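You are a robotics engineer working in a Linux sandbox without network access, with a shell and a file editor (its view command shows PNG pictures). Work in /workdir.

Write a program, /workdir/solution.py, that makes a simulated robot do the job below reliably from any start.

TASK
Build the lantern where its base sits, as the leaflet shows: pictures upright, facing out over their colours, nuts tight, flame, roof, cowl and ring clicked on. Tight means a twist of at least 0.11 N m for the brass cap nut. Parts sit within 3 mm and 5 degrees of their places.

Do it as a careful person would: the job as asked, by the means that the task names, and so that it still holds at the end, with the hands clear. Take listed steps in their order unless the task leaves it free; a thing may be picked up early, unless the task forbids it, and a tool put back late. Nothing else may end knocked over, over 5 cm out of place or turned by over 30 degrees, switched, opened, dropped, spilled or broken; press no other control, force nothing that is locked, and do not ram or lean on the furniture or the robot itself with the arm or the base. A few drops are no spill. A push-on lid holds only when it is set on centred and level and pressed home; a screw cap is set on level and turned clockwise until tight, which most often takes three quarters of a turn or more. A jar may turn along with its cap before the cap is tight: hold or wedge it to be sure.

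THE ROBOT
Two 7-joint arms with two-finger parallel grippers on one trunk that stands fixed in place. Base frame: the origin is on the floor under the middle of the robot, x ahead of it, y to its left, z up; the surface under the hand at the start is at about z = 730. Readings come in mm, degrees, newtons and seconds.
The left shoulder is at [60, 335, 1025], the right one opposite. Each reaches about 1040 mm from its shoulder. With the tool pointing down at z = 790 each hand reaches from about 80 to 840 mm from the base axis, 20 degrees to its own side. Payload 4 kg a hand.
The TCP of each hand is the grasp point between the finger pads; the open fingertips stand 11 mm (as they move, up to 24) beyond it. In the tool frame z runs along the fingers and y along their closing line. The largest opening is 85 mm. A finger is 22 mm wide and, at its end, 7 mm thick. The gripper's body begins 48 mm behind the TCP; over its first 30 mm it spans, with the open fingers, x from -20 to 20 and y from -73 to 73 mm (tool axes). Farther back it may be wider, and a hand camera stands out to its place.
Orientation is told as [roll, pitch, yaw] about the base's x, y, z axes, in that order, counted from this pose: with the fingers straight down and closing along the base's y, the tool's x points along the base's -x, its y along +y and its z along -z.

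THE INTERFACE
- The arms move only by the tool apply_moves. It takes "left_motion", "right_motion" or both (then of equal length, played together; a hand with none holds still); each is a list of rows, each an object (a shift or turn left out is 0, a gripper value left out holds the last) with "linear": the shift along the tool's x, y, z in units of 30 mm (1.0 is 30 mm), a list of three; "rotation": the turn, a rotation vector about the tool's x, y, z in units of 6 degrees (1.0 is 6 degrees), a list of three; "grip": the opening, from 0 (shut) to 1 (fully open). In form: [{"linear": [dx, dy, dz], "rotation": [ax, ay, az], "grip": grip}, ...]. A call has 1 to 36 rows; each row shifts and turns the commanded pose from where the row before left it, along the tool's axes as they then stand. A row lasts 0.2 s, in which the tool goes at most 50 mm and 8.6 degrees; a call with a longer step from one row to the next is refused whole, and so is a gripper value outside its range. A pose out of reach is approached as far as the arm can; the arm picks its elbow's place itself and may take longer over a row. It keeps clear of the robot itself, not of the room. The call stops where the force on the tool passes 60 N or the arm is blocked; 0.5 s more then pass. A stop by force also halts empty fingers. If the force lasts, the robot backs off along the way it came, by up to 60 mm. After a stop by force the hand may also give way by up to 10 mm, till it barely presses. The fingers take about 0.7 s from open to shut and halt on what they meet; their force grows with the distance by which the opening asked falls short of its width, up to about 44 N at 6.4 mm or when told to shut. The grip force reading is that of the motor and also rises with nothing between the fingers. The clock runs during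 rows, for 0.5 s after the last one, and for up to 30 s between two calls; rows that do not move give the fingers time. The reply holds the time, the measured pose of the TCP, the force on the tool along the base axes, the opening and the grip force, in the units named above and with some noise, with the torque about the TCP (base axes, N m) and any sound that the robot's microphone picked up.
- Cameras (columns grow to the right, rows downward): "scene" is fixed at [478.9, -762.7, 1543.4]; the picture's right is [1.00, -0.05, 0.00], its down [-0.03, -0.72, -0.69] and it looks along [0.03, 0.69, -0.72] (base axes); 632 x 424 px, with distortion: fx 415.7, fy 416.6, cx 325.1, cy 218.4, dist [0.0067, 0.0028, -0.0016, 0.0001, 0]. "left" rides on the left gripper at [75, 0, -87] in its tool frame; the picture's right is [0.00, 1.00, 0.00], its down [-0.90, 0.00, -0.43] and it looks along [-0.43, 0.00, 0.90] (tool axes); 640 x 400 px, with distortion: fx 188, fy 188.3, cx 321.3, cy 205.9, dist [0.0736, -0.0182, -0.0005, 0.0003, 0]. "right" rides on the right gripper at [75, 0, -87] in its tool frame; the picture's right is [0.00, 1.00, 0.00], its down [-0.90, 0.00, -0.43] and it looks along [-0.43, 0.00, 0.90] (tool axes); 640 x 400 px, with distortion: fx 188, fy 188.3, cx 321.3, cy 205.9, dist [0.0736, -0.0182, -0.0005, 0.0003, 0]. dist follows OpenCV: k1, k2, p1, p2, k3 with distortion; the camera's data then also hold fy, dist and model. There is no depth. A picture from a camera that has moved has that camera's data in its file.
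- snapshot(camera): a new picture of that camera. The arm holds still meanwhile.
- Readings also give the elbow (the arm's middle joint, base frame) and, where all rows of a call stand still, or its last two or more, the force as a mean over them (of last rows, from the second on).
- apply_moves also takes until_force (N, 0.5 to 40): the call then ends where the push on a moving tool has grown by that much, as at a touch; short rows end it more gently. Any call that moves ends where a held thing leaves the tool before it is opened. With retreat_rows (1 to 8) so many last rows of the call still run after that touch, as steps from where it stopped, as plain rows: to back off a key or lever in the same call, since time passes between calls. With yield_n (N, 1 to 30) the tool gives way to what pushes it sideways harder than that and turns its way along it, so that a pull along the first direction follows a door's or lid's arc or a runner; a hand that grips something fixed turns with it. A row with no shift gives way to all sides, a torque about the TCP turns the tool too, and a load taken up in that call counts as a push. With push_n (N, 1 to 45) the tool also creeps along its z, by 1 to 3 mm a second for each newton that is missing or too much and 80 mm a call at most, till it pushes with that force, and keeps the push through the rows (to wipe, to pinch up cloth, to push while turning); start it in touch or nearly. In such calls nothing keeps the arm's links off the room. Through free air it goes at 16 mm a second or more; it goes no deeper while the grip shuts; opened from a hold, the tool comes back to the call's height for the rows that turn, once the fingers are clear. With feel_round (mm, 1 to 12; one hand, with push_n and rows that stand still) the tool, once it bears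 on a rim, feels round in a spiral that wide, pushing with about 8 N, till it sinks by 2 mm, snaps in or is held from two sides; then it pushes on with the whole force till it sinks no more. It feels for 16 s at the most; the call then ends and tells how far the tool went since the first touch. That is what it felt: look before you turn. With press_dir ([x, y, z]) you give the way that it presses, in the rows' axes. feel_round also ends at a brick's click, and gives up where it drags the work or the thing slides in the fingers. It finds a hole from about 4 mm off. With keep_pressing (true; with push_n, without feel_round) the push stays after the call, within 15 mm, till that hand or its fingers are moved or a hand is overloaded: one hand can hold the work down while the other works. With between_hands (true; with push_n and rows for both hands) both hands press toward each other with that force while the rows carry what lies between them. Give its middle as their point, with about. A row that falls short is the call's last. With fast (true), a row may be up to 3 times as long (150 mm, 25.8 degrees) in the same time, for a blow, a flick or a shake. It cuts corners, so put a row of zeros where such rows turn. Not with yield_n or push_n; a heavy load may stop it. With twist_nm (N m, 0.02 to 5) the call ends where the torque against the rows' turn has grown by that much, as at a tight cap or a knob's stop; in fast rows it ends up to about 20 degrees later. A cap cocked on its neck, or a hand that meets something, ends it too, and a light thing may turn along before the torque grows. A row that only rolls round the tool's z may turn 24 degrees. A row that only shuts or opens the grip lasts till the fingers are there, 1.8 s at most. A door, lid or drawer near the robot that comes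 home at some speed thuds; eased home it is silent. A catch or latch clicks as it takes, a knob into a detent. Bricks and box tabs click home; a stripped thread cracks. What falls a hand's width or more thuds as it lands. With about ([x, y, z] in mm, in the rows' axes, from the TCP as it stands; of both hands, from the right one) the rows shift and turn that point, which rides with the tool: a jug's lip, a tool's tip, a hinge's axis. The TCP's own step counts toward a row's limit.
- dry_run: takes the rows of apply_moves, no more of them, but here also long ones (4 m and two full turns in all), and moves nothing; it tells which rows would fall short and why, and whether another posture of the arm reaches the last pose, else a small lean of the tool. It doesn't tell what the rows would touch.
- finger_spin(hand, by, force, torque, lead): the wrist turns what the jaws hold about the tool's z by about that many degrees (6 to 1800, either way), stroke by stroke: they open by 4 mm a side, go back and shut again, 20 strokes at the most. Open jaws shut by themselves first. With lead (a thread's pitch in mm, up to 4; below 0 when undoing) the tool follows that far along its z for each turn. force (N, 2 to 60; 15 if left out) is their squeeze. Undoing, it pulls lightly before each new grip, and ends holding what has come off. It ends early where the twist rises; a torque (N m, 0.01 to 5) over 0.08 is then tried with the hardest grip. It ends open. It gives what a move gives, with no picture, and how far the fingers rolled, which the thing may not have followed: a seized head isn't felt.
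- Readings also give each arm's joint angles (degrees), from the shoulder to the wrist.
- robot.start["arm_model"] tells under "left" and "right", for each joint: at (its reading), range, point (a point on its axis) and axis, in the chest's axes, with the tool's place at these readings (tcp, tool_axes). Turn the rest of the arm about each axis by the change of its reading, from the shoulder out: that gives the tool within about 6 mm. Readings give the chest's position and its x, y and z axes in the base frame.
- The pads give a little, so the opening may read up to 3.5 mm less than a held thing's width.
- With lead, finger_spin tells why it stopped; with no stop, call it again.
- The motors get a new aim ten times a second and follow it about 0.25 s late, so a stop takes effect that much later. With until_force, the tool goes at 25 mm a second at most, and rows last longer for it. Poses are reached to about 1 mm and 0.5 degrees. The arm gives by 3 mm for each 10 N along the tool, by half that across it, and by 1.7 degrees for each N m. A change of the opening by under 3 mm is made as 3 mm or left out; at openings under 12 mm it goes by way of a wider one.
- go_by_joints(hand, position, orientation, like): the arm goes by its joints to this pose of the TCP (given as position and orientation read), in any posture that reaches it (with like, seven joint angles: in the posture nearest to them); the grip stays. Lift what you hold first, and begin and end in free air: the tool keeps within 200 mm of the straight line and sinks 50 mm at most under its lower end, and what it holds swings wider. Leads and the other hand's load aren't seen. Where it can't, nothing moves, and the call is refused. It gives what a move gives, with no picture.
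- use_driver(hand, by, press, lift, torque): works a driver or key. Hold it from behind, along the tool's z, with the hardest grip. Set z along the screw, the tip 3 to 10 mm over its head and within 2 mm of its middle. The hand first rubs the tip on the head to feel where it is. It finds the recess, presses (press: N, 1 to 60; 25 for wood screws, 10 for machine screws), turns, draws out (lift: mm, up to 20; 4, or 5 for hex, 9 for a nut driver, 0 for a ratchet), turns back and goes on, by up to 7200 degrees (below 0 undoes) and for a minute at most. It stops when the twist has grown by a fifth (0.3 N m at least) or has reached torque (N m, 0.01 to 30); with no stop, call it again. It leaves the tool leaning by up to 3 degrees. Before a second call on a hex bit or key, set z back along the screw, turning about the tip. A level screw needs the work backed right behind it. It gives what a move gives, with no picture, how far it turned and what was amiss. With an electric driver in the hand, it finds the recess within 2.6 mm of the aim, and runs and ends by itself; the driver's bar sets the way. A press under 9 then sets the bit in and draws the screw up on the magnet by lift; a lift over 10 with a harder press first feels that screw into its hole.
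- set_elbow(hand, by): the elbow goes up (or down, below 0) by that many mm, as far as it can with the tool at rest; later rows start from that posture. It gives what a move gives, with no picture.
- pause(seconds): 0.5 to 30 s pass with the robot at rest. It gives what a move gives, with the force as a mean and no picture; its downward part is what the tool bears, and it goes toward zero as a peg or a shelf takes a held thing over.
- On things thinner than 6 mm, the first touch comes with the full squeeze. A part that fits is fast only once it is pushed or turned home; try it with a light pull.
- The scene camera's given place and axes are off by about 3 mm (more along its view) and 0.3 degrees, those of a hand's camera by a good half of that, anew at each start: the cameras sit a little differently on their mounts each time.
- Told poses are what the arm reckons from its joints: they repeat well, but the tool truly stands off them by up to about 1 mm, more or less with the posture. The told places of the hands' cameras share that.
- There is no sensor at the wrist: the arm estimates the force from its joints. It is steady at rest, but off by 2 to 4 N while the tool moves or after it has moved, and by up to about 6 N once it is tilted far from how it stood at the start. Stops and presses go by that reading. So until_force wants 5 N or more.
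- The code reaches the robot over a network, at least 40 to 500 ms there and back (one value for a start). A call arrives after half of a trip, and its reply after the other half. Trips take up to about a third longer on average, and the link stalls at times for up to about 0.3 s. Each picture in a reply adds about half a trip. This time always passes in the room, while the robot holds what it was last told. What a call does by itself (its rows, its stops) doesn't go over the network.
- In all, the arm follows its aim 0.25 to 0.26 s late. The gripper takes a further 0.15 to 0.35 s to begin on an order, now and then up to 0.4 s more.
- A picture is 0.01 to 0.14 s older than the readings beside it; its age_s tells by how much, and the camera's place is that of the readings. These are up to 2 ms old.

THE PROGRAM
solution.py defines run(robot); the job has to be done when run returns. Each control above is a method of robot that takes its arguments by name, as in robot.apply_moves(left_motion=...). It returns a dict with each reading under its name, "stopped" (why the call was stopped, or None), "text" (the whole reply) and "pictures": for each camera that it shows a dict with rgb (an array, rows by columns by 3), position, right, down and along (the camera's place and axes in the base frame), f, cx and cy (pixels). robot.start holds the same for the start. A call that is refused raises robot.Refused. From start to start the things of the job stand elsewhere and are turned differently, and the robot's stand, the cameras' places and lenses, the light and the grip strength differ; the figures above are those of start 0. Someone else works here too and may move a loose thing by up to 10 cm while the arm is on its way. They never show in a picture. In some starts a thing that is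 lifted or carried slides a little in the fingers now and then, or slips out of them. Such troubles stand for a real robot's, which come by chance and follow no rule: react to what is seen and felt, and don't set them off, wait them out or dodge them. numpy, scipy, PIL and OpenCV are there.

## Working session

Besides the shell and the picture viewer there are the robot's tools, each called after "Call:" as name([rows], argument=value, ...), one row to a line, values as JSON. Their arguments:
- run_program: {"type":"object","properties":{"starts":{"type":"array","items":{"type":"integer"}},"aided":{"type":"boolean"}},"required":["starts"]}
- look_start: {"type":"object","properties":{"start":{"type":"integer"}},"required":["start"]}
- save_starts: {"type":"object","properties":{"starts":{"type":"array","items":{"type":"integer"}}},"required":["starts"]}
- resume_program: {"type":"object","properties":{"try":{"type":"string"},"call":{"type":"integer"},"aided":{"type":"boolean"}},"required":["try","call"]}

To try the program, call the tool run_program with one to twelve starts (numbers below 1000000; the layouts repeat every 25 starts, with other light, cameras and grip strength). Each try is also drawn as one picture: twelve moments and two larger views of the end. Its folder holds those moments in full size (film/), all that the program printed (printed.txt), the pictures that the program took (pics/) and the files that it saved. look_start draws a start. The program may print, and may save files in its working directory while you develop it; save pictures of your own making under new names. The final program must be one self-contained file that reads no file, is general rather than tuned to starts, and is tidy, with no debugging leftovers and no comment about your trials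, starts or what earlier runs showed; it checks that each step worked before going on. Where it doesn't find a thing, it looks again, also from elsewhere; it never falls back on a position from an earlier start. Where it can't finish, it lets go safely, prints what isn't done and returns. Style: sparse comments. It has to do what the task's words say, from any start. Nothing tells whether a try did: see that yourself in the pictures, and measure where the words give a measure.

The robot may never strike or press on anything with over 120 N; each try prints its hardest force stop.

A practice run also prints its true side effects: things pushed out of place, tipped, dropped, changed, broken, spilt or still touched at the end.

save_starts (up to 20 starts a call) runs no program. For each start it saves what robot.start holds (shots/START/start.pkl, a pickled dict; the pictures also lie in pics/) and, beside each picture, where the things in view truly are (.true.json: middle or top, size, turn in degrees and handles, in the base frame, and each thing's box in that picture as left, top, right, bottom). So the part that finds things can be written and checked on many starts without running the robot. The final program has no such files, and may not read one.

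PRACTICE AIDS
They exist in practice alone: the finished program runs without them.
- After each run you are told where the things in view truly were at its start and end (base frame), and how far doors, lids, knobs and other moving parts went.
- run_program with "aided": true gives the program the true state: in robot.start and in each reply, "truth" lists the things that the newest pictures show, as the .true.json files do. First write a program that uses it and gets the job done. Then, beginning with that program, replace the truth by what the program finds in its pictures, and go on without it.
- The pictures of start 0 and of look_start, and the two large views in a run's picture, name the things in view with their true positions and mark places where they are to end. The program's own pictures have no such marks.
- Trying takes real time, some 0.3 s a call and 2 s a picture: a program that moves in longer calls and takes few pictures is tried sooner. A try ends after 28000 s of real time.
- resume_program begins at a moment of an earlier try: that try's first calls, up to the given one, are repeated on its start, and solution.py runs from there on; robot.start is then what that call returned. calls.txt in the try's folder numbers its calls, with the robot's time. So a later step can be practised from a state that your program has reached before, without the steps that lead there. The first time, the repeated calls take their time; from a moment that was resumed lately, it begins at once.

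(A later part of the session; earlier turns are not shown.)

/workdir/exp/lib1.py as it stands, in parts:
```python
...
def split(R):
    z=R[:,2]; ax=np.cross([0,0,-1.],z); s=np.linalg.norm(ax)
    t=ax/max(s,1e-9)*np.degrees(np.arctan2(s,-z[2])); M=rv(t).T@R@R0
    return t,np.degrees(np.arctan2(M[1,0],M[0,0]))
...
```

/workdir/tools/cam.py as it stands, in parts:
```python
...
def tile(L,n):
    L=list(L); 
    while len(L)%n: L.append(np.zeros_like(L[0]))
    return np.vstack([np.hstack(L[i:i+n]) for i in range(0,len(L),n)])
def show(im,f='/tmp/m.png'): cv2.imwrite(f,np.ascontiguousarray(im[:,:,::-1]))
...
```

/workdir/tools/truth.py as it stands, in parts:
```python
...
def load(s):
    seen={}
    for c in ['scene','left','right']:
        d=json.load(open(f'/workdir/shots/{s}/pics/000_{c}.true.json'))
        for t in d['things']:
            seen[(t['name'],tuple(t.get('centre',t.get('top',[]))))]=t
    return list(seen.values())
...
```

```bash
cd /workdir && ls && cat src/a_geometry.py src/b_hand.py
```

```text
exp
pics
runs
shots
solution.py
src
start0
tools
"""Builds the printed lantern with two arms and their hand cameras. Units: mm, degrees, N."""
import functools
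import itertools

import cv2
import numpy as np
from scipy import ndimage
from scipy.spatial.transform import Rotation

X, Y, Z = np.eye(3)
norm = np.linalg.norm


# ---------------------------------------------------------------- poses

def turn(vector):
    """Pose of a rotation given as a rotation vector in degrees."""
    pose = np.eye(4)
    pose[:3, :3] = cv2.Rodrigues(np.radians(np.asarray(vector, float)))[0]
    return pose


def shift(*vector):
    pose = np.eye(4)
    pose[:3, 3] = np.ravel(vector)
    return pose


def inverse(pose):
    result = np.eye(4)
    result[:3, :3] = pose[:3, :3].T
    result[:3, 3] = -pose[:3, 3] @ pose[:3, :3]
    return result


def carry(pose, points):
    return np.asarray(points, float) @ pose[:3, :3].T + pose[:3, 3]


def local(pose, points):
    return (np.asarray(points, float) - pose[:3, 3]) @ pose[:3, :3]


def rotation_vector(pose):
    return np.degrees(Rotation.from_matrix(pose[:3, :3]).as_rotvec())


def nudge(step):
    return shift(step[:3]) @ turn(step[3:])


def apart(a, b):
    """Distance and angle between two poses."""
    cosine = (np.sum(a[:3, :3] * b[:3, :3]) - 1) / 2
    return norm(a[:3, 3] - b[:3, 3]), np.degrees(np.arccos(np.clip(cosine, -1, 1)))


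def unit(vector):
    return vector / np.maximum(norm(vector, axis=-1, keepdims=True), 1e-9)


def angle(a, b):
    return np.degrees(np.arccos(np.clip(unit(a) @ unit(b), -1, 1)))


def swing(a, b):
    """Rotation vector of the shortest turn from direction a to direction b."""
    axis = np.cross(a, b)
    if norm(axis) < 1e-9:
        axis = np.cross(a, X if abs(unit(a)[0]) < 0.9 else Y)
    return unit(axis) * angle(a, b)


def bearing(vector):
    return np.degrees(np.arctan2(vector[1], vector[0]))


def towards(degrees):
    return np.array([np.cos(np.radians(degrees)), np.sin(np.radians(degrees)), 0.0])


def spaced(a, b, step):
    """Middles of equal pieces, about `step` long, of the stretch from a to b."""
    a, b = np.asarray(a, float), np.asarray(b, float)
    count = max(1, int(round(norm(b - a) / step)))
    return a + np.multiply.outer((np.arange(count) + 0.5) / count, b - a)


# ---------------------------------------------------------------- shapes

def join(pieces):
    pieces = [(np.zeros((0, 3)), np.zeros((0, 3)))] + list(pieces)
    return np.vstack([p for p, _ in pieces]), np.vstack([t for _, t in pieces])


def line(a, b, step=2.5):
    """Points and tangents along a straight edge."""
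    points = spaced(a, b, step)
    return points, np.tile(unit(np.subtract(b, a)), (len(points), 1))


def circle(radius, centre, step=2.5):
    arcs = spaced(0, 2 * np.pi, min(step / max(radius, 0.1), 0.45))
    cos, sin = np.cos(arcs), np.sin(arcs)
    return radius * np.c_[cos, sin, 0 * cos] + centre, np.c_[-sin, cos, 0 * cos]


class Box:
    def __init__(self, low, high, pose=np.eye(4)):
        self.half = np.abs(np.subtract(high, low)) / 2
        self.pose = pose @ shift(np.add(low, high) / 2)

    def distance(self, points):
        beyond = np.abs(local(self.pose, points)) - self.half
        return norm(np.maximum(beyond, 0), axis=-1) + np.minimum(beyond.max(-1), 0)

    def contour(self, eye):
        edges = []
        for axis, a, b in itertools.product(range(3), (-1, 1), (-1, 1)):
            ends = [carry(self.pose, np.roll([end, a, b], axis) * self.half) for end in (-1, 1)]
            edges.append(line(*ends, 4))
        return join(edges)

    def surface(self, step):
        ticks = [np.linspace(-h, h, int(np.ceil(2 * h / step)) + 1) for h in self.half]
        grid = np.stack(np.meshgrid(*ticks), -1).reshape(-1, 3)
        return carry(self.pose, grid[(np.abs(grid) > self.half - 1e-6).any(1)])


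class Lathe:
    """Solid of revolution about z with a closed (radius, height) profile."""

    def __init__(self, profile, pose=np.eye(4), smooth=()):
        self.corners = np.array(profile, float)
        self.pose = pose
        self.rims = [c for i, c in enumerate(self.corners) if c[0] > 0 and i not in smooth]
        self.sides = [(a, b) for a, b in zip(self.corners, np.roll(self.corners, -1, 0)) if a[0] + b[0] > 0]

    def distance(self, points):
        points = local(self.pose, points)
        r, z = np.hypot(points[..., 0], points[..., 1]), points[..., 2]
        nearest, inside = np.full(r.shape, np.inf), np.zeros(r.shape, bool)
        for a, b in self.sides:
            (dr, dz), pr, pz = b - a, r - a[0], z - a[1]
            along = np.clip((pr * dr + pz * dz) / (dr * dr + dz * dz), 0, 1)
            nearest = np.minimum(nearest, np.hypot(pr - along * dr, pz - along * dz))
            if dz:
                inside ^= ((a[1] > z) != (b[1] > z)) & (pr < pz * dr / dz)
        return np.where(inside, -nearest, nearest)

    def contour(self, eye):
        eye = local(self.pose, eye)
        reach, facing = max(np.hypot(*eye[:2]), 1e-6), bearing(eye)
        edges = [circle(r, z * Z) for r, z in self.rims]
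        for a, b in self.sides:
            dr, dz = b - a
            grazing = (a[0] + dr / dz * (eye[2] - a[1])) / reach if dz else np.inf
            if abs(grazing) < 1:
                for sign in (-1, 1):
                    out = towards(facing + sign * np.degrees(np.arccos(grazing)))
                    edges.append(line(a[0] * out + a[1] * Z, b[0] * out + b[1] * Z, 1.8))
        points, tangents = join(edges)
        return carry(self.pose, points), tangents @ self.pose[:3, :3].T

    def surface(self, step):
        rings = [c for a, b in self.sides for c in np.linspace(a, b, int(norm(b - a) / step) + 1, endpoint=False)]
        return carry(self.pose, join(circle(r, z * Z, step) for r, z in rings + [self.corners[-1]])[0])


class Hoop:
    """Round wire bent to a circle about z."""

    def __init__(self, radius, wire, pose):
        self.radius, self.wire, self.pose = radius, wire, pose

    def distance(self, points):
        points = local(self.pose, points)
        return np.hypot(np.hypot(points[..., 0], points[..., 1]) - self.radius, points[..., 2]) - self.wire

    def contour(self, eye):
        core, tangents = circle(self.radius, 0 * Z)
        core, tangents = carry(self.pose, core), tangents @ self.pose[:3, :3].T
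        out = self.wire * unit(np.cross(tangents, core - eye))
        return join([(core + out, tangents), (core - out, tangents)])

    def surface(self, step):
        offsets = self.wire * np.array([(1, 0), (0, 1), (-1, 0), (0, -1)])
        return carry(self.pose, join(circle(self.radius + r, z * Z, step) for r, z in offsets)[0])


class Shape:
    """Union of solids, with further edges that show on their faces."""

    def __init__(self, *solids, marks=()):
        self.solids, self.marks = solids, join(marks)

    def distance(self, points):
        return np.min([solid.distance(points) for solid in self.solids], 0)

    def contour(self, eye):
        return join([solid.contour(eye) for solid in self.solids] + [self.marks])

    def points(self):
        return np.vstack([solid.surface(5) for solid in self.solids])

    def centre(self):
        return (self.points.min(0) + self.points.max(0)) / 2

    def radius(self):
        return norm(self.points - self.centre, axis=1).max()

    def hides(self, eye, points, margin):
        """Which sight lines from the points to the eye come nearer to the shape than `margin`."""
        span, ways = norm(eye - points, axis=1), unit(eye - points)
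        closest = np.sum((self.centre - points) * ways, 1)
        miss = norm(points + closest[:, None] * ways - self.centre, axis=1)
        chord = np.sqrt(np.maximum((self.radius + 3) ** 2 - miss ** 2, 0))
        gone, end = np.maximum(closest - chord, 1.0), np.minimum(closest + chord, span)
        hidden = np.zeros(len(points), bool)
        for _ in range(60):
            live = np.flatnonzero(~hidden & (gone < end))
            if not len(live):
                break
            room = self.distance(points[live] + gone[live, None] * ways[live]) - margin
            hidden[live] = room < 0
            gone[live] += np.maximum(room, 0.6 + 0.03 * gone[live])
        return hidden


# ---------------------------------------------------------------- the hand

FULL_GAP = 85.0
CAMERA_AT = np.array([75.0, 0.0, -87.0])
DOWN = np.diag([-1.0, 1.0, -1.0, 1.0])


def fingertip(gap):
    """How far the fingertips stand beyond the TCP at this opening."""
    return np.sqrt(57.15 ** 2 - (gap / 2 - 4.9) ** 2) - 33.0


def link(a, b, half_width, half_thickness):
    dy, dz = np.subtract(b, a)
    pose = shift(0, *a) @ turn(X * np.degrees(np.arctan2(-dy, dz)))
    return Box((-half_width, -half_thickness, -4), (half_width, half_thickness, np.hypot(dy, dz) + 4.5), pose)


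@functools.lru_cache(None)
def finger_shape(gap):
    tip, half = fingertip(gap), gap / 2
    closing = np.radians(41.1) - np.arcsin((half - 4.9) / 57.15)
    knee = np.array([30.6 + 31.7 * np.cos(closing - 0.12), -83.5 + 31.7 * np.sin(closing - 0.12)])
    solids = [Box((-16, -20, -70), (16, 20, -48)), Box((-21, -40, -100), (21, 40, -58))]
    for s in (-1, 1):
        solids += [Box((-11, s * half, tip - 38), (11, s * (half + 7.5), tip)),
                   Box((-7.5, s * (half + 2), tip - 45), (7.5, s * (half + 13.5), tip - 8)),
                   link((s * (half + 8), tip - 45), (s * (half + 25), tip - 51), 13.5, 6.5),
                   link((s * 13, -77), (s * (half + 7.8), tip - 45), 19.5, 6.5),
                   link(knee * (s, 1), (s * (half + 25), tip - 51), 13.5, 6.5),
                   link((s * 30.6, -83.5), knee * (s, 1), 13.5, 7)]
    return Shape(*solids)


WRIST_BOXES = (Box((-41, -41, -160), (41, 41, -98)),
               Box((-46, -46, -350), (46, 46, -160)),
               Box((-60, -18, -125), (-36, 18, -84)),
               Box((40, -47, -192), (86, 47, -133)),
               Box((35, -12, -122), (70, 12, -100)),
               Box((-18, -18, -30), (18, 18, 1), shift(CAMERA_AT) @ turn(-25.5 * Y)))


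@functools.lru_cache(None)
def hand_shape(gap):
    return Shape(*finger_shape(gap).solids, *WRIST_BOXES)
```

```bash
cd /workdir && cat exp/lib1.py && cat exp/e7.py && cat tools/dev.py tools/cam.py
```

```text
import numpy as np, cv2, pickle, os, time
from scipy.spatial.transform import Rotation as Rot
_T0=time.time(); _LOG=open('log.txt','w'); _print=print
def print(*a,**k): _print(*a,**k,file=_LOG,flush=True)
R0=np.diag([-1.,1,-1])
SH={'left':np.array([60,335,1025.]),'right':np.array([60,-335,1025.])}
def rpy(r,p,y): return Rot.from_euler('xyz',[r,p,y],degrees=True).as_matrix()@R0
def rv(v): return Rot.from_rotvec(np.radians(v)).as_matrix()
def ori(yaw,tilt=0,roll=0):
    "tilt>0: camera goes under"
    return rv([0,0,yaw])@rv([0,-tilt,0])@rv([roll,0,0])@R0
def split(R):
    z=R[:,2]; ax=np.cross([0,0,-1.],z); s=np.linalg.norm(ax)
    t=ax/max(s,1e-9)*np.degrees(np.arctan2(s,-z[2])); M=rv(t).T@R@R0
    return t,np.degrees(np.arctan2(M[1,0],M[0,0]))
def unyaw(h,p,R):
    w=p-309.5*R[:,2]-SH[h]; az=np.degrees(np.arctan2(w[1],w[0])); t,y=split(R)
    return t,(y-az)%360+az
class B:
    def __init__(s,robot):
        s.r=robot; s.s=robot.start
        if 'left_position' not in s.s: s.s=robot.pause(seconds=0.5)
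        s.aim={h:s.pose(h) for h in SH}
    def pose(s,h): return np.array(s.s[h+'_position'],float), rpy(*s.s[h+'_orientation'])
    def log(s,h,tag):
        r=s.s; ex=[l for l in r['text'].split('\n') if not l.startswith(('time','left_','right_','chest','left joints','right joints'))]
        print(tag,h,'->',r[h+'_position'],r[h+'_orientation'],'F',r[h+'_contact_force'],'g',r[h+'_finger_gap'],r[h+'_grasp_force'],r['time'],int(time.time()-_T0),ex)
    def follow(s,h,poses,grip=None,**kw):
        p0,Ra=s.aim[h]; rows=[]
        for p,R in poses:
            rows.append({'linear':list(Ra.T@(p-p0)/30),'rotation':list(np.degrees(Rot.from_matrix(Ra.T@R).as_rotvec())/6)}); p0,Ra=p,R
            if grip is not None: rows[-1]['grip']=grip/85
        for i in range(0,len(rows),36):
            s.s=s.r.apply_moves(**{h+'_motion':rows[i:i+36]},**kw)
            if s.s['stopped']: break
        s.aim[h]=(p0,Ra)
        if s.s['stopped'] or np.linalg.norm(s.pose(h)[0]-p0)>15 or 'push_n' in kw: s.aim[h]=s.pose(h); print('  reset',end=' ')
        s.log(h,'go %s'%np.round(p0,1))
        return s.s
    def go(s,h,p,R=None,step=45,grip=None,**kw):
        p0,Ra=s.aim[h]; p=np.array(p,float)
        if R is None: R=Ra
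        t0,y0=unyaw(h,p0,Ra); t1,y1=unyaw(h,p,R)
        n=int(max(1,np.ceil(np.linalg.norm(p-p0)/step),np.ceil((abs(y1-y0)+np.linalg.norm(t1-t0))/8.3)))
        return s.follow(h,[(p0+(p-p0)*u,rv(t0+(t1-t0)*u)@rv([0,0,y0+(y1-y0)*u])@R0) for u in np.arange(1,n+1)/n],grip,**kw)
    def rel(s,h,d,**kw): return s.go(h,s.aim[h][0]+np.array(d,float),**kw)
    def settle(s,h,p,R):
        for i in range(3):
            if np.linalg.norm(s.pose(h)[0]-p)<0.45 and np.degrees(Rot.from_matrix(s.pose(h)[1].T@R).magnitude())<0.25: break
            s.aim[h]=s.pose(h); s.follow(h,[(np.array(p,float),R)]*2)
        s.aim[h]=(np.array(p,float),R)
    def joints(s,h,p,R):
        p=np.array(p,float); w=p-309.5*R[:,2]-SH[h]; az=np.degrees(np.arctan2(w[1],w[0])); t,y=unyaw(h,p,R)
        q7=180-(y-az); sg=1 if h=='left' else -1
        s.s=s.r.go_by_joints(hand=h,position=list(p),orientation=list(Rot.from_matrix(R@R0).as_euler('xyz',degrees=True)),like=[-az*sg,30,0,80,0,70,q7*sg])
        s.aim[h]=s.pose(h); s.log(h,'joints')
    def grip(s,h,g):
        s.s=s.r.apply_moves(**{h+'_motion':[{'grip':g/85}]}); s.log(h,'grip %s'%g)
    def snap(s,c,name=None):
        r=s.r.snapshot(camera=c); p=r['pictures'][c]
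        if c!='scene': p['tool']=s.pose(c); p['gap']=s.s[c+'_finger_gap']
        p['truth']=r.get('truth'); p['side']=c
        if name: pickle.dump(p,open(name+'.pkl','wb'))
        return p
    def still(s,h): s.s=s.r.pause(seconds=0.5)
    def view(s,h,name,target,yaw,tilt,dist,off=10):
        R=ori(yaw,tilt); d=R@np.array([-np.sin(np.radians(off)),0,np.cos(np.radians(off))])
        p=np.array(target)-dist*d-R@[75,0,-87]
        s.go(h,p,R); s.still(h); s.snap(h,name)
    def truth(s,name):
        print('   TRUTH',[(t['centre'],t['yaw'],t['tilt']) for t in s.s['truth'] if name in t['name']])

def tip(g): return np.sqrt(57.15**2-(g/2-4.9)**2)-33
A=lambda *v: np.array(v,float)
def take(b,h,G,R,width,depth,extra=16,back=60,name=None,up=60):
    G=A(*G); p=G+(depth-tip(width))*R[:,2]
    q=p-back*R[:,2]
    b.go(h,(q[0],q[1],max(q[2],b.aim[h][0][2])),R,grip=min(85,width+extra))
    b.go(h,q,R); b.go(h,p,R,step=15,until_force=10); b.settle(h,p,R); b.grip(h,0)
    P,Rm=b.pose(h); off=Rm.T@(G-P); off[1]=0
    b.rel(h,(0,0,up),step=15)
    if name: b.snap(h,name)
    return off
def over(b,h,G,R,off,**k): return b.go(h,A(*G)-R@off,R,**k)
def where(b,h,off): P,R=b.pose(h); print('   G at',np.round(P+R@off,1)); return P+R@off
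def feel(b,h,r=4,n=8):
    d=b.pose(h)[1].T@A(0,0,-1)
    b.s=b.r.apply_moves(**{h+'_motion':[{}]*2},push_n=n,feel_round=r,press_dir=list(d)); b.aim[h]=b.pose(h); b.log(h,'FEEL')
def hover(b,h,R,off,g,z0,xy,high):
    b.go(h,A(*b.aim[h][0][:2],min(high+15,1000)))
    over(b,h,(*xy,high),R,off); over(b,h,(*xy,z0+g),R,off,step=30); b.settle(h,*b.aim[h])
def down(b,h,off,g,z1,force=8):
    b.rel(h,(0,0,z1+g-(b.aim[h][0]+b.aim[h][1]@off)[2]),step=5,until_force=force); z=where(b,h,off)[2]-g; print('bottom',z); return z
def leave(b,h,width,name,back=0,z=940):
    b.grip(h,width+14)
    if back: b.rel(h,-back*b.aim[h][1][:,2],step=15)
    b.go(h,A(*b.aim[h][0][:2],z)); b.truth(name[:4])
def run(robot):
    b=B(robot); y=[t for t in robot.start['truth'] if t['name']=='top frame'][0]['centre'][1]+285
    b.joints('right',[520,y-330,960],ori(180)); b.joints('left',[430,y+260,980],ori(180))
    def look(h,n,p,yaw,t):
        b.go(h,(p[0],p[1]+y,p[2]),ori(yaw,t)); b.snap(h,n)
    look('right','sr0',(540,-370,915),180,0); look('right','sr1',(460,-180,915),180,0)
    for i,a in enumerate([((575,-10,935),180,0),((650,-70,935),270,-10),((640,0,935),180,-25),((640,40,935),90,25)]): look('right',f'cr{i}',*a)
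    b.go('right',(450,y-330,960),ori(150))
    look('left','sl0',(430,220,930),180,0); look('left','sl1',(540,200,930),180,0); look('left','sl2',(740,130,930),180,-20)
    for i,a in enumerate([((650,70,935),90,-10),((575,10,935),180,0),((640,0,935),180,-25),((640,-40,935),270,25)]): look('left',f'cl{i}',*a)
    b.snap('scene','scene')
import sys,glob; sys.path.insert(0,'/workdir/tools')
from cam import pk,tile,show,crop,proj,start,ortho,onz,tri
import pickle
for f in sorted(glob.glob('/workdir/src/*.py')): exec(compile(open(f).read(),f,'exec'))
np.set_printoptions(precision=2,suppress=True,linewidth=150)
from cal0 import adj
CAL=pickle.load(open('/workdir/tools/cal_start0.pkl','rb'))
def pic0(run,n):
    p=pk(run,n)
    if 'pictures' in p: side,p=list(p['pictures'].items())[0]; p['side']=side
    return adj(p,CAL[p['side']])
def dots(p,P,centre,half,size=450,col=(255,0,0)):
    im,M=crop(p,centre,half,size); im=im.copy()
    if len(P):
        for u,v in proj(p,P)@M[:,:2].T+M[:,2]:
            if abs(u)<5000 and abs(v)<5000: cv2.circle(im,(int(u*16),int(v*16)),14,col,-1,cv2.LINE_AA,4)
    return im[::-1,::-1].copy()
def vis(p,shape,pose):
    eye=local(pose,p['position']); P,T=shape.contour(eye); k=~shape.hides(eye,P,-0.15)
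    return carry(pose,P[k]),T[k]@pose[:3,:3].T
def rpy(pos,o):
    T=shift(pos); T[:3,:3]=Rotation.from_euler('xyz',o,degrees=True).as_matrix(); return T@DOWN
import numpy as np, cv2, json, pickle
def K(p): return np.array([[p['f'],0,p['cx']],[0,p.get('fy',p['f']),p['cy']],[0,0,1.]])
def Rc(p): return np.array([p['right'],p['down'],p['along']],float).T
def ray(p,uv):
    n=cv2.undistortPoints(np.array(uv,float).reshape(-1,1,2),K(p),np.array(p['dist'],float)).reshape(-1,2)
    return np.c_[n,np.ones(len(n))]@Rc(p).T
def onz(p,uv,z):
    d=ray(p,uv); o=np.array(p['position'])
    return o+d*((z-o[2])/d[:,2])[:,None]
def proj(p,P):
    q=(np.array(P,float).reshape(-1,3)-np.array(p['position']))@Rc(p)
    x=q[:,0]/q[:,2]; y=q[:,1]/q[:,2]; k1,k2,p1,p2,k3=p['dist']; r=x*x+y*y
    s=1+k1*r+k2*r*r+k3*r**3
    return np.c_[p['f']*(x*s+2*p1*x*y+p2*(r+2*x*x))+p['cx'], p['fy']*(y*s+p1*(r+2*y*y)+2*p2*x*y)+p['cy']]
def tri(obs):
    A=np.zeros((3,3)); b=np.zeros(3)
    for p,uv in obs:
        d=ray(p,uv)[0]; d/=np.linalg.norm(d); M=np.eye(3)-np.outer(d,d); A+=M; b+=M@np.array(p['position'])
    return np.linalg.solve(A,b)
def loadpic(f):
    p=json.load(open(f.rsplit('.',1)[0]+'.json')); p['rgb']=cv2.imread(f)[:,:,::-1].copy()
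    for k in('position','right','down','along','dist'): p[k]=np.array(p[k],float)
    return p
def start(s): return pickle.load(open(f'/workdir/shots/{s}/start.pkl','rb'))
def ortho(p,z,x0,x1,y0,y1,res):
    xs=np.arange(x1,x0,-res); ys=np.arange(y1,y0,-res)
    X,Y=np.meshgrid(xs,ys,indexing='ij')
    uv=proj(p,np.c_[X.ravel(),Y.ravel(),np.full(X.size,z)]).astype(np.float32).reshape(*X.shape,2)
    return cv2.remap(p['rgb'],uv[...,0],uv[...,1],cv2.INTER_CUBIC)
def tile(L,n):
    L=list(L); 
    while len(L)%n: L.append(np.zeros_like(L[0]))
    return np.vstack([np.hstack(L[i:i+n]) for i in range(0,len(L),n)])
def show(im,f='/tmp/m.png'): cv2.imwrite(f,np.ascontiguousarray(im[:,:,::-1]))
def pk(run,n):
    import glob
    return pickle.load(open(glob.glob(f'/workdir/runs/{run:03d}_*')[0]+f'/{n}.pkl','rb'))
def crop(p,P,half,size=400):
    u,v=proj(p,P)[0]; s=size/(2*half)
    M=np.array([[s,0,size/2-s*u],[0,s,size/2-s*v]])
    return cv2.warpAffine(p['rgb'],M,(size,size),flags=cv2.INTER_CUBIC),M
```

```bash
cd /workdir && cat tools/cal0.py tools/cal1.py tools/meas.py tools/truth.py tools/lg.sh; cat exp/e6.py; ls runs exp tools
```

```text
import sys; sys.path.insert(0,'/workdir/tools')
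from cam import *
from scipy.optimize import least_squares
from scipy.spatial.transform import Rotation as Rot
from scipy import ndimage as ndi
def edges(p,P,T,L):
    a=proj(p,P); t=proj(p,P+0.1*T)-a; t/=np.linalg.norm(t,axis=1)[:,None]; n=np.c_[-t[:,1],t[:,0]]
    d=np.arange(-L-2,L+2.01,0.25)
    if 'fl' not in p: p['fl']=p['rgb'].astype(np.float32)
    pr=0
    for k in(-1,0,1):
        uv=(a[:,None]+d[None,:,None]*n[:,None]+k*t[:,None]).astype(np.float32)
        pr=pr+cv2.remap(p['fl'],uv[...,0],uv[...,1],cv2.INTER_CUBIC)/3
    g=np.linalg.norm(ndi.gaussian_filter1d(pr,3,axis=1,order=1),axis=2)*4
    g2=g[:,8:-8]; i=g2.argmax(1)+8; r=np.arange(len(i))
    y0,y1,y2=g[r,i-1],g[r,i],g[r,i+1]
    ok=(y1>=y0)&(y1>=y2)&(y1>5)&(a[:,0]>8)&(a[:,0]<632)&(a[:,1]>8)&(a[:,1]<392)
    off=d[i]+0.25*0.5*(y0-y2)/np.minimum(y0-2*y1+y2,-1e-6)
    return a+n*np.where(ok,off,0)[:,None],n,ok
def adj(p,c):
    q=dict(p); R=Rc(p); q['position']=p['position']+R@c[:3]; R=R@Rot.from_rotvec(np.radians(c[3:])).as_matrix()
    q['right'],q['down'],q['along']=R.T; return q
def rect(x0,x1,y0,y1,nx,ny):
    P=[];T=[]
    for u in np.linspace(0.2,0.8,nx):
        for y in(y0,y1): P.append((x0+(x1-x0)*u,y,0)); T.append((1,0,0))
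    for u in np.linspace(0.1,0.9,ny):
        for x in(x0,x1): P.append((x,y0+(y1-y0)*u,0)); T.append((0,1,0))
    return np.array(P,float),np.array(T,float)
def marks(g):
    P,T=rect(g[0],g[1],-g[2],g[2],3,14)
    Rs=[Rot.from_euler('z',90*k,degrees=True).as_matrix() for k in range(4)]
    return np.vstack([P@R.T for R in Rs]),np.vstack([T@R.T for R in Rs])
if __name__=='__main__':
    L=[]
    for n in['cal_r0','cal_r1','cal_r3','cal_l0','cal_l1','cal_l3']:
        im=ortho(pk(6,n),759,560,740,-120,60,0.4)
        for k in range(0,450,25): im[k,::3]=(255,255,0); im[::3,k]=(255,255,0)
        L.append(im)
    show(tile(L,3))
from cal0 import *
def ridge(p,P,T,L):
    a=proj(p,P); t=proj(p,P+0.1*T)-a; t/=np.linalg.norm(t,axis=1)[:,None]; n=np.c_[-t[:,1],t[:,0]]
    d=np.arange(-L-3,L+3.01,0.25); im=p['rgb'].astype(np.float32)
    pr=0
    for k in(-1,0,1):
        uv=(a[:,None]+d[None,:,None]*n[:,None]+k*t[:,None]).astype(np.float32)
        pr=pr+cv2.remap(im,uv[...,0],uv[...,1],cv2.INTER_CUBIC).min(2)/3
    g=-ndi.gaussian_filter1d(pr,4,axis=1,order=2)*16
    i=g[:,12:-12].argmax(1)+12; r=np.arange(len(i))
    y0,y1,y2=g[r,i-1],g[r,i],g[r,i+1]
    ok=(y1>=y0)&(y1>=y2)&(y1>5)&(a[:,0]>8)&(a[:,0]<632)&(a[:,1]>8)&(a[:,1]<392)
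    off=d[i]+0.25*0.5*(y0-y2)/np.minimum(y0-2*y1+y2,-1e-6)
    return a+n*np.where(ok,off,0)[:,None],n,ok
def four(P,T):
    Rs=[Rot.from_euler('z',90*k,degrees=True).as_matrix() for k in range(4)]
    return np.vstack([np.array(P)@R.T for R in Rs]),np.vstack([np.array(T,float)@R.T for R in Rs])
def model(g):
    P=[(g[0],y,0) for y in np.linspace(-27,27,14)]; T=[(0,1,0)]*14
    for x in(64,66,68):
        for s in(-1,1): P.append((x,s*g[1],0)); T.append((1,0,0))
    A=four(P,T)
    P=[(g[2],s*y,g[3]) for y in np.linspace(40,68,7) for s in(-1,1)]; T=[(0,1,0)]*14
    return A,four(P,T)
def place(P,b): return P@Rot.from_euler('z',b[3],degrees=True).as_matrix().T+b[:3]
if __name__=='__main__':
  np.set_printoptions(precision=2,suppress=True,linewidth=150)
  out={}
  for side,pics in [('right',[pk(6,f'cal_r{i}') for i in range(5)]+[pk(4,n)['pictures']['right'] for n in('base1','base2')]+[pk(6,'rodsA'),pk(6,'rodsB')]),('left',[pk(6,f'cal_l{i}') for i in range(5)]+[pk(5,n)['pictures']['left'] for n in('post5','half','post1')])]:
    x=np.r_[np.zeros(6),660,-25,759,0,60.5,31.5,73,0]
    for L in(3,3,2,1.5,1.5):
        obs=[]
        for p in pics:
            q=adj(p,x[:6]); A,Bm=model(x[10:])
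            obs.append((ridge(q,place(A[0],x[6:10]),A[1],L),edges(q,place(Bm[0],x[6:10]),Bm[1],L)))
        def res1(x,p,o,c=np.zeros(6)):
            q=adj(p,x[:6]); q['position']=q['position']+c[:3]
            return np.concatenate([((proj(q,place(m[0],x[6:10]))-u)*n).sum(1)[ok] for m,(u,n,ok) in zip(model(x[10:]),o)])
        r=least_squares(lambda x:np.concatenate([res1(x,p,o) for p,o in zip(pics,obs)]),x,loss='cauchy',f_scale=L/5); x=r.x
    print(side,x,np.median(abs(r.fun)))
    out[side]=x[:6]
    for p,o in zip(pics,obs):
        r=least_squares(lambda c:res1(x,p,o,c),np.zeros(3),loss='cauchy',f_scale=.3); print('  ',r.x,len(r.fun),np.median(abs(r.fun)).round(3))
  pickle.dump(out,open('/workdir/tools/cal_start0.pkl','wb'))
from dev import *
from cal0 import edges
from scipy.optimize import least_squares
def measure(make,x,pics,Ls=(5,4,3,2,2,1.5,1.5),w=0.05):
    x=np.array(x,float); x0=x.copy()
    for L in Ls:
        H=np.eye(len(x))*w; g=w*(x0-x); rs=[]
        for p in pics:
            sh,T=make(x); P,Tn=vis(p,sh,T)
            if 'tool' in p:
                tl=shift(p['tool'][0]); tl[:3,:3]=p['tool'][1]
                k=~finger_shape(85).hides(local(tl,p['position']),local(tl,P),2); P,Tn=P[k],Tn[k]
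            if not len(P): continue
            u,n,ok=edges(p,P,Tn,L); a=proj(p,P); r=((u-a)*n).sum(1)[ok]
            J=[]
            for i in range(len(x)):
                y=x.copy(); y[i]+=0.002; sh2,T2=make(y); Q=carry(T2,sh2.contour(local(T2,p['position']))[0])
                D=norm(P[ok][:,None]-Q,axis=2); Q=Q[D.argmin(1)]
                J.append(((proj(p,Q)-a[ok])*n[ok]).sum(1)/0.002*(D.min(1)<0.05))
            J=np.array(J).T; W=1/(1+(r/(L/4))**2); H+=J.T@(J*W[:,None]); g+=J.T@(W*r); rs.append(r)
        x+=np.linalg.solve(H,g)
    print(x,'res',np.median(abs(np.concatenate(rs))).round(2))
    return x
def draw(make,x,pics,half,size=375):
    sh,T=make(x); return [dots(p,vis(p,sh,T)[0],carry(T,sh.centre),half*190/((carry(T,sh.centre)-p['position'])@p['along']),size) for p in pics]
def cyl(r,a,b): return [(0,a),(r,a),(r,b),(0,b)]
import json,glob,sys
def load(s):
    seen={}
    for c in ['scene','left','right']:
        d=json.load(open(f'/workdir/shots/{s}/pics/000_{c}.true.json'))
        for t in d['things']:
            seen[(t['name'],tuple(t.get('centre',t.get('top',[]))))]=t
    return list(seen.values())
if __name__=='__main__':
    for s in sys.argv[1:]:
        print('start',s, json.load(open(f'/workdir/shots/{s}/pics/000_scene.json'))['position'])
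        for t in sorted(load(s),key=lambda t:t['name']):
            print('  ',t['name'],*[v for k,v in t.items() if k not in('name','box')])
d=$(ls -d /workdir/runs/* | tail -1); grep -E "TRUTH|bottom|FOOT|FEEL|SPIN|heard|blocked|left the|out of reach" $d/log.txt | sed 's/(right hand): the force on the tool changed.*/TOUCH/; s/(left hand): the force on the tool changed.*/TOUCH/; s/(\[760.0, [0-9.]*, 802.0\], -90.0, 0), //g' | cut -c1-${1:-400}
def run(robot):
    b=B(robot); h='right'; C=(660,-25); S=(570,-280)
    off=take(b,h,(612,-399-32,743),ori(270,-55),26,5); hover(b,h,ori(90,35),off,32,750,S,860); down(b,h,off,32,730); leave(b,h,26,'batt',40,860)
    off=take(b,h,(*S,739+43),ori(180),26,6,name='bat_h'); hover(b,h,ori(180),off,43,803,C,950); down(b,h,off,43,750); leave(b,h,26,'batt')
    d=A(np.cos(np.radians(-56.6)),np.sin(np.radians(-56.6)),0)
    off=take(b,h,A(486.5,-290.4,758)+14*d,ori(-56.6,-60),38,5); hover(b,h,ori(90,30),off,14,750,S,860); down(b,h,off,14,730); leave(b,h,38,'flam',40,860)
    off=take(b,h,(*S,739+12),ori(180),38,8,name='flame_h'); hover(b,h,ori(180),off,12,815,C,930); b.snap(h,'flame_over'); z=down(b,h,off,12,790); b.truth('flame'); b.truth('batt')
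    feel(b,h,3,35); where(b,h,off); b.truth('flame')
    b.rel(h,(0,0,4),step=2); where(b,h,off); b.truth('flame'); b.truth('body'); b.rel(h,(0,0,-4),step=2)
    leave(b,h,38,'flame')
    b.go(h,(420,-400,980),ori(180))
    h='left'
    for i,(y,xy,e) in enumerate([(130,(715,-80),(0,0)),(190,(715,30),(1.7,0)),(250,(605,-80),(0,1.7)),(310,(605,30),(-1.5,-1.5))]):
        R=ori(180,-30)
        off=take(b,h,(760,y,739+112),R,20,8); hover(b,h,R,off,112,900,A(*xy)+e,1025)
        foot=off+R.T@A(0,0,-112)
        if i==0:
            for k in range(10):
                if k<5: b.rel(h,(0,0,-1.2))
                else: b.rel(h,(0,0,-1.2),until_force=8)
                print('FOOT',np.round(b.pose(h)[0]+b.pose(h)[1]@foot,1))
        z=down(b,h,off,112,870); print('FOOT',np.round(b.pose(h)[0]+b.pose(h)[1]@foot,1))
        if z>876: feel(b,h,4,8); b.truth('post')
        z=down(b,h,off,112,745)
        if z>753: b.truth('post'); feel(b,h,4,8); down(b,h,off,112,745)
        leave(b,h,20,'post',40)
    for n,(x,y),y0,y1,xy,e in [('flower',(665,165),270,180,(660,30),(0,1.5)),('wave',(560,280),270,90,(715,-25),(0,2)),('sun',(560,165),90,180,(660,-80),(1.5,1.5)),('leaf',(665,280),90,90,(605,-25),(0,0))]:
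        off=take(b,h,(x,y,739+104),ori(y0,-32),3,10,up=130); hover(b,h,ori(y1,-32),off,104,882,A(*xy)+e,1010)
        z=down(b,h,off,104,865)
        if z>872: feel(b,h,4,8); b.truth(n)
        z=down(b,h,off,104,750)
        leave(b,h,3,n,40)
exp:
e1.py
e2.py
e3.py
e4.py
e5.py
e6.py
e7.py
lib0.py
lib1.py

runs:
002_start1
004_start0
005_start0
006_start0
007_start0
008_start0
009_start0
010_start1
010_start10
010_start12
010_start19
010_start2
010_start22
010_start23
010_start4
010_start5
010_start6
010_start8
010_start9

tools:
cal0.py
cal1.py
cal_start0.pkl
cam.py
dev.py
lg.sh
meas.py
truth.py
```

```bash
cd /workdir && ls runs/010_start1 runs/009_start0 runs/007_start0 && cat exp/e4.py && python3 tools/truth.py 0 && cat > /tmp/v.py <<'E'
import sys; sys.path.insert(0,'/workdir/tools')
from cam import *
s=sys.argv[1]
L=[pickle.load(open(f'/workdir/runs/010_start{s}/{n}.pkl','rb'))['rgb'][::-1,::-1][:400] for n in 'sr0 sr1 cr0 cr1 cr2 cr3 sl0 sl1 sl2'.split()]
show(tile(L,3))
E
python3 /tmp/v.py 1
```

```text
runs/007_start0:
bat_h.pkl
battery_in.pkl
battery_over.pkl
body_h.pkl
body_in.pkl
body_over.pkl
calls.txt
cup_h.pkl
cup_in.pkl
cup_over.pkl
film
film.png
flame_h.pkl
flame_in.pkl
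flame_over.pkl
log.txt
pics
printed.txt
solution.py

runs/009_start0:
bat_h.pkl
calls.txt
film
film.png
flame_h.pkl
flame_over.pkl
log.txt
pics
printed.txt
solution.py

runs/010_start1:
calls.txt
cl0.pkl
cl1.pkl
cl2.pkl
cl3.pkl
cr0.pkl
cr1.pkl
cr2.pkl
cr3.pkl
film
film.png
log.txt
pics
printed.txt
scene.pkl
sl0.pkl
sl1.pkl
sl2.pkl
solution.py
sr0.pkl
sr1.pkl
def run(robot):
    b=B(robot); h='right'
    b.joints('left',[400,450,1000],ori(180)); b.joints('right',[450,-300,950],ori(180))
    def put(R,off,g,z0,z1,width,name,force=8):
        b.go(h,A(*b.aim[h][0][:2],960))
        over(b,h,(660,-25,930),R,off); over(b,h,(660,-25,z0+g),R,off,step=30); b.settle(h,*b.aim[h]); b.snap(h,name+'_over')
        over(b,h,(660,-25,z1+g),R,off,step=3,until_force=force); print('bottom',where(b,h,off)[2]-g); b.truth(name)
    def leave(width,name):
        b.grip(h,width+14); b.snap(h,name+'_in'); b.go(h,A(*b.aim[h][0][:2],940)); b.truth(name)
    off=take(b,h,(473,-390,739+16),ori(180),48,7,name='cup_h'); put(ori(180),off,16,764,745,48,'cup'); leave(48,'cup')
    off=take(b,h,(605,-315,739+30),ori(180),38,7,name='body_h'); put(ori(180),off,30,782,748,38,'body'); leave(38,'body')
    off=take(b,h,(612,-399-39,743),ori(270,-45),26,5,name='bat_h'); b.truth('battery'); put(ori(90,45),off,39,803,769,26,'battery'); leave(26,'battery')
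    d=A(np.cos(np.radians(-56.6)),np.sin(np.radians(-56.6)),0)
    off=take(b,h,A(486.5,-290.4,758)+14*d,ori(-56.6,-45),38,6,name='flame_h'); b.truth('flame'); put(ori(90,45),off,14,818,790,38,'flame')
    b.rel(h,(0,0,-15),step=2,until_force=30); where(b,h,off); b.truth('flame')
    b.rel(h,(0,0,6),step=2); where(b,h,off); b.truth('flame')
    leave(38,'flame')
start 0 [478.9, -762.7, 1543.4]
   battery [612.0, -425.0, 743.0] [26.0, 26.0, 50.0] 1.0 90 [728.0, 757.0]
   brass cap nut [821.0, 60.0, 740.0] [21.0, 21.0, 20.0] -74.0 88 [726.0, 755.0]
   brass cap nut [515.0, 256.0, 749.0] [21.0, 21.0, 20.0] -169.0 0 [739.0, 758.0]
   brass cap nut [473.0, 157.0, 749.0] [21.0, 21.0, 20.0] 22.0 0 [739.0, 758.0]
   candle body [605.0, -315.0, 759.0] [38.0, 38.0, 40.0] 180.0 0 [739.0, 779.0]
   candle cup [473.0, -390.0, 750.0] [48.0, 48.0, 23.0] 27.0 0 [739.0, 762.0]
   flame top [500.0, -310.0, 758.0] [38.0, 38.0, 47.0] 18.0 90 [739.0, 777.0]
   flower panel [665.0, 165.0, 797.0] [96.0, 3.0, 116.0] -90.0 0 [739.0, 855.0]
   grooved post [760.0, 310.0, 802.0] [20.0, 20.0, 126.0] -90.0 0 [739.0, 865.0]
   grooved post [760.0, 250.0, 802.0] [20.0, 20.0, 126.0] -90.0 0 [739.0, 865.0]
   grooved post [760.0, 190.0, 802.0] [20.0, 20.0, 126.0] -90.0 0 [739.0, 865.0]
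   grooved post [760.0, 130.0, 802.0] [20.0, 20.0, 126.0] -90.0 0 [739.0, 865.0]
   leaf panel [665.0, 280.0, 797.0] [96.0, 3.0, 116.0] -90.0 0 [739.0, 855.0]
   sun panel [560.0, 165.0, 797.0] [96.0, 3.0, 116.0] -90.0 0 [739.0, 855.0]
   top frame [715.0, -310.0, 755.0] [136.0, 136.0, 8.0] -90.0 0 [751.0, 759.0]
   wave panel [560.0, 280.0, 797.0] [96.0, 3.0, 116.0] -90.0 0 [739.0, 855.0]
```

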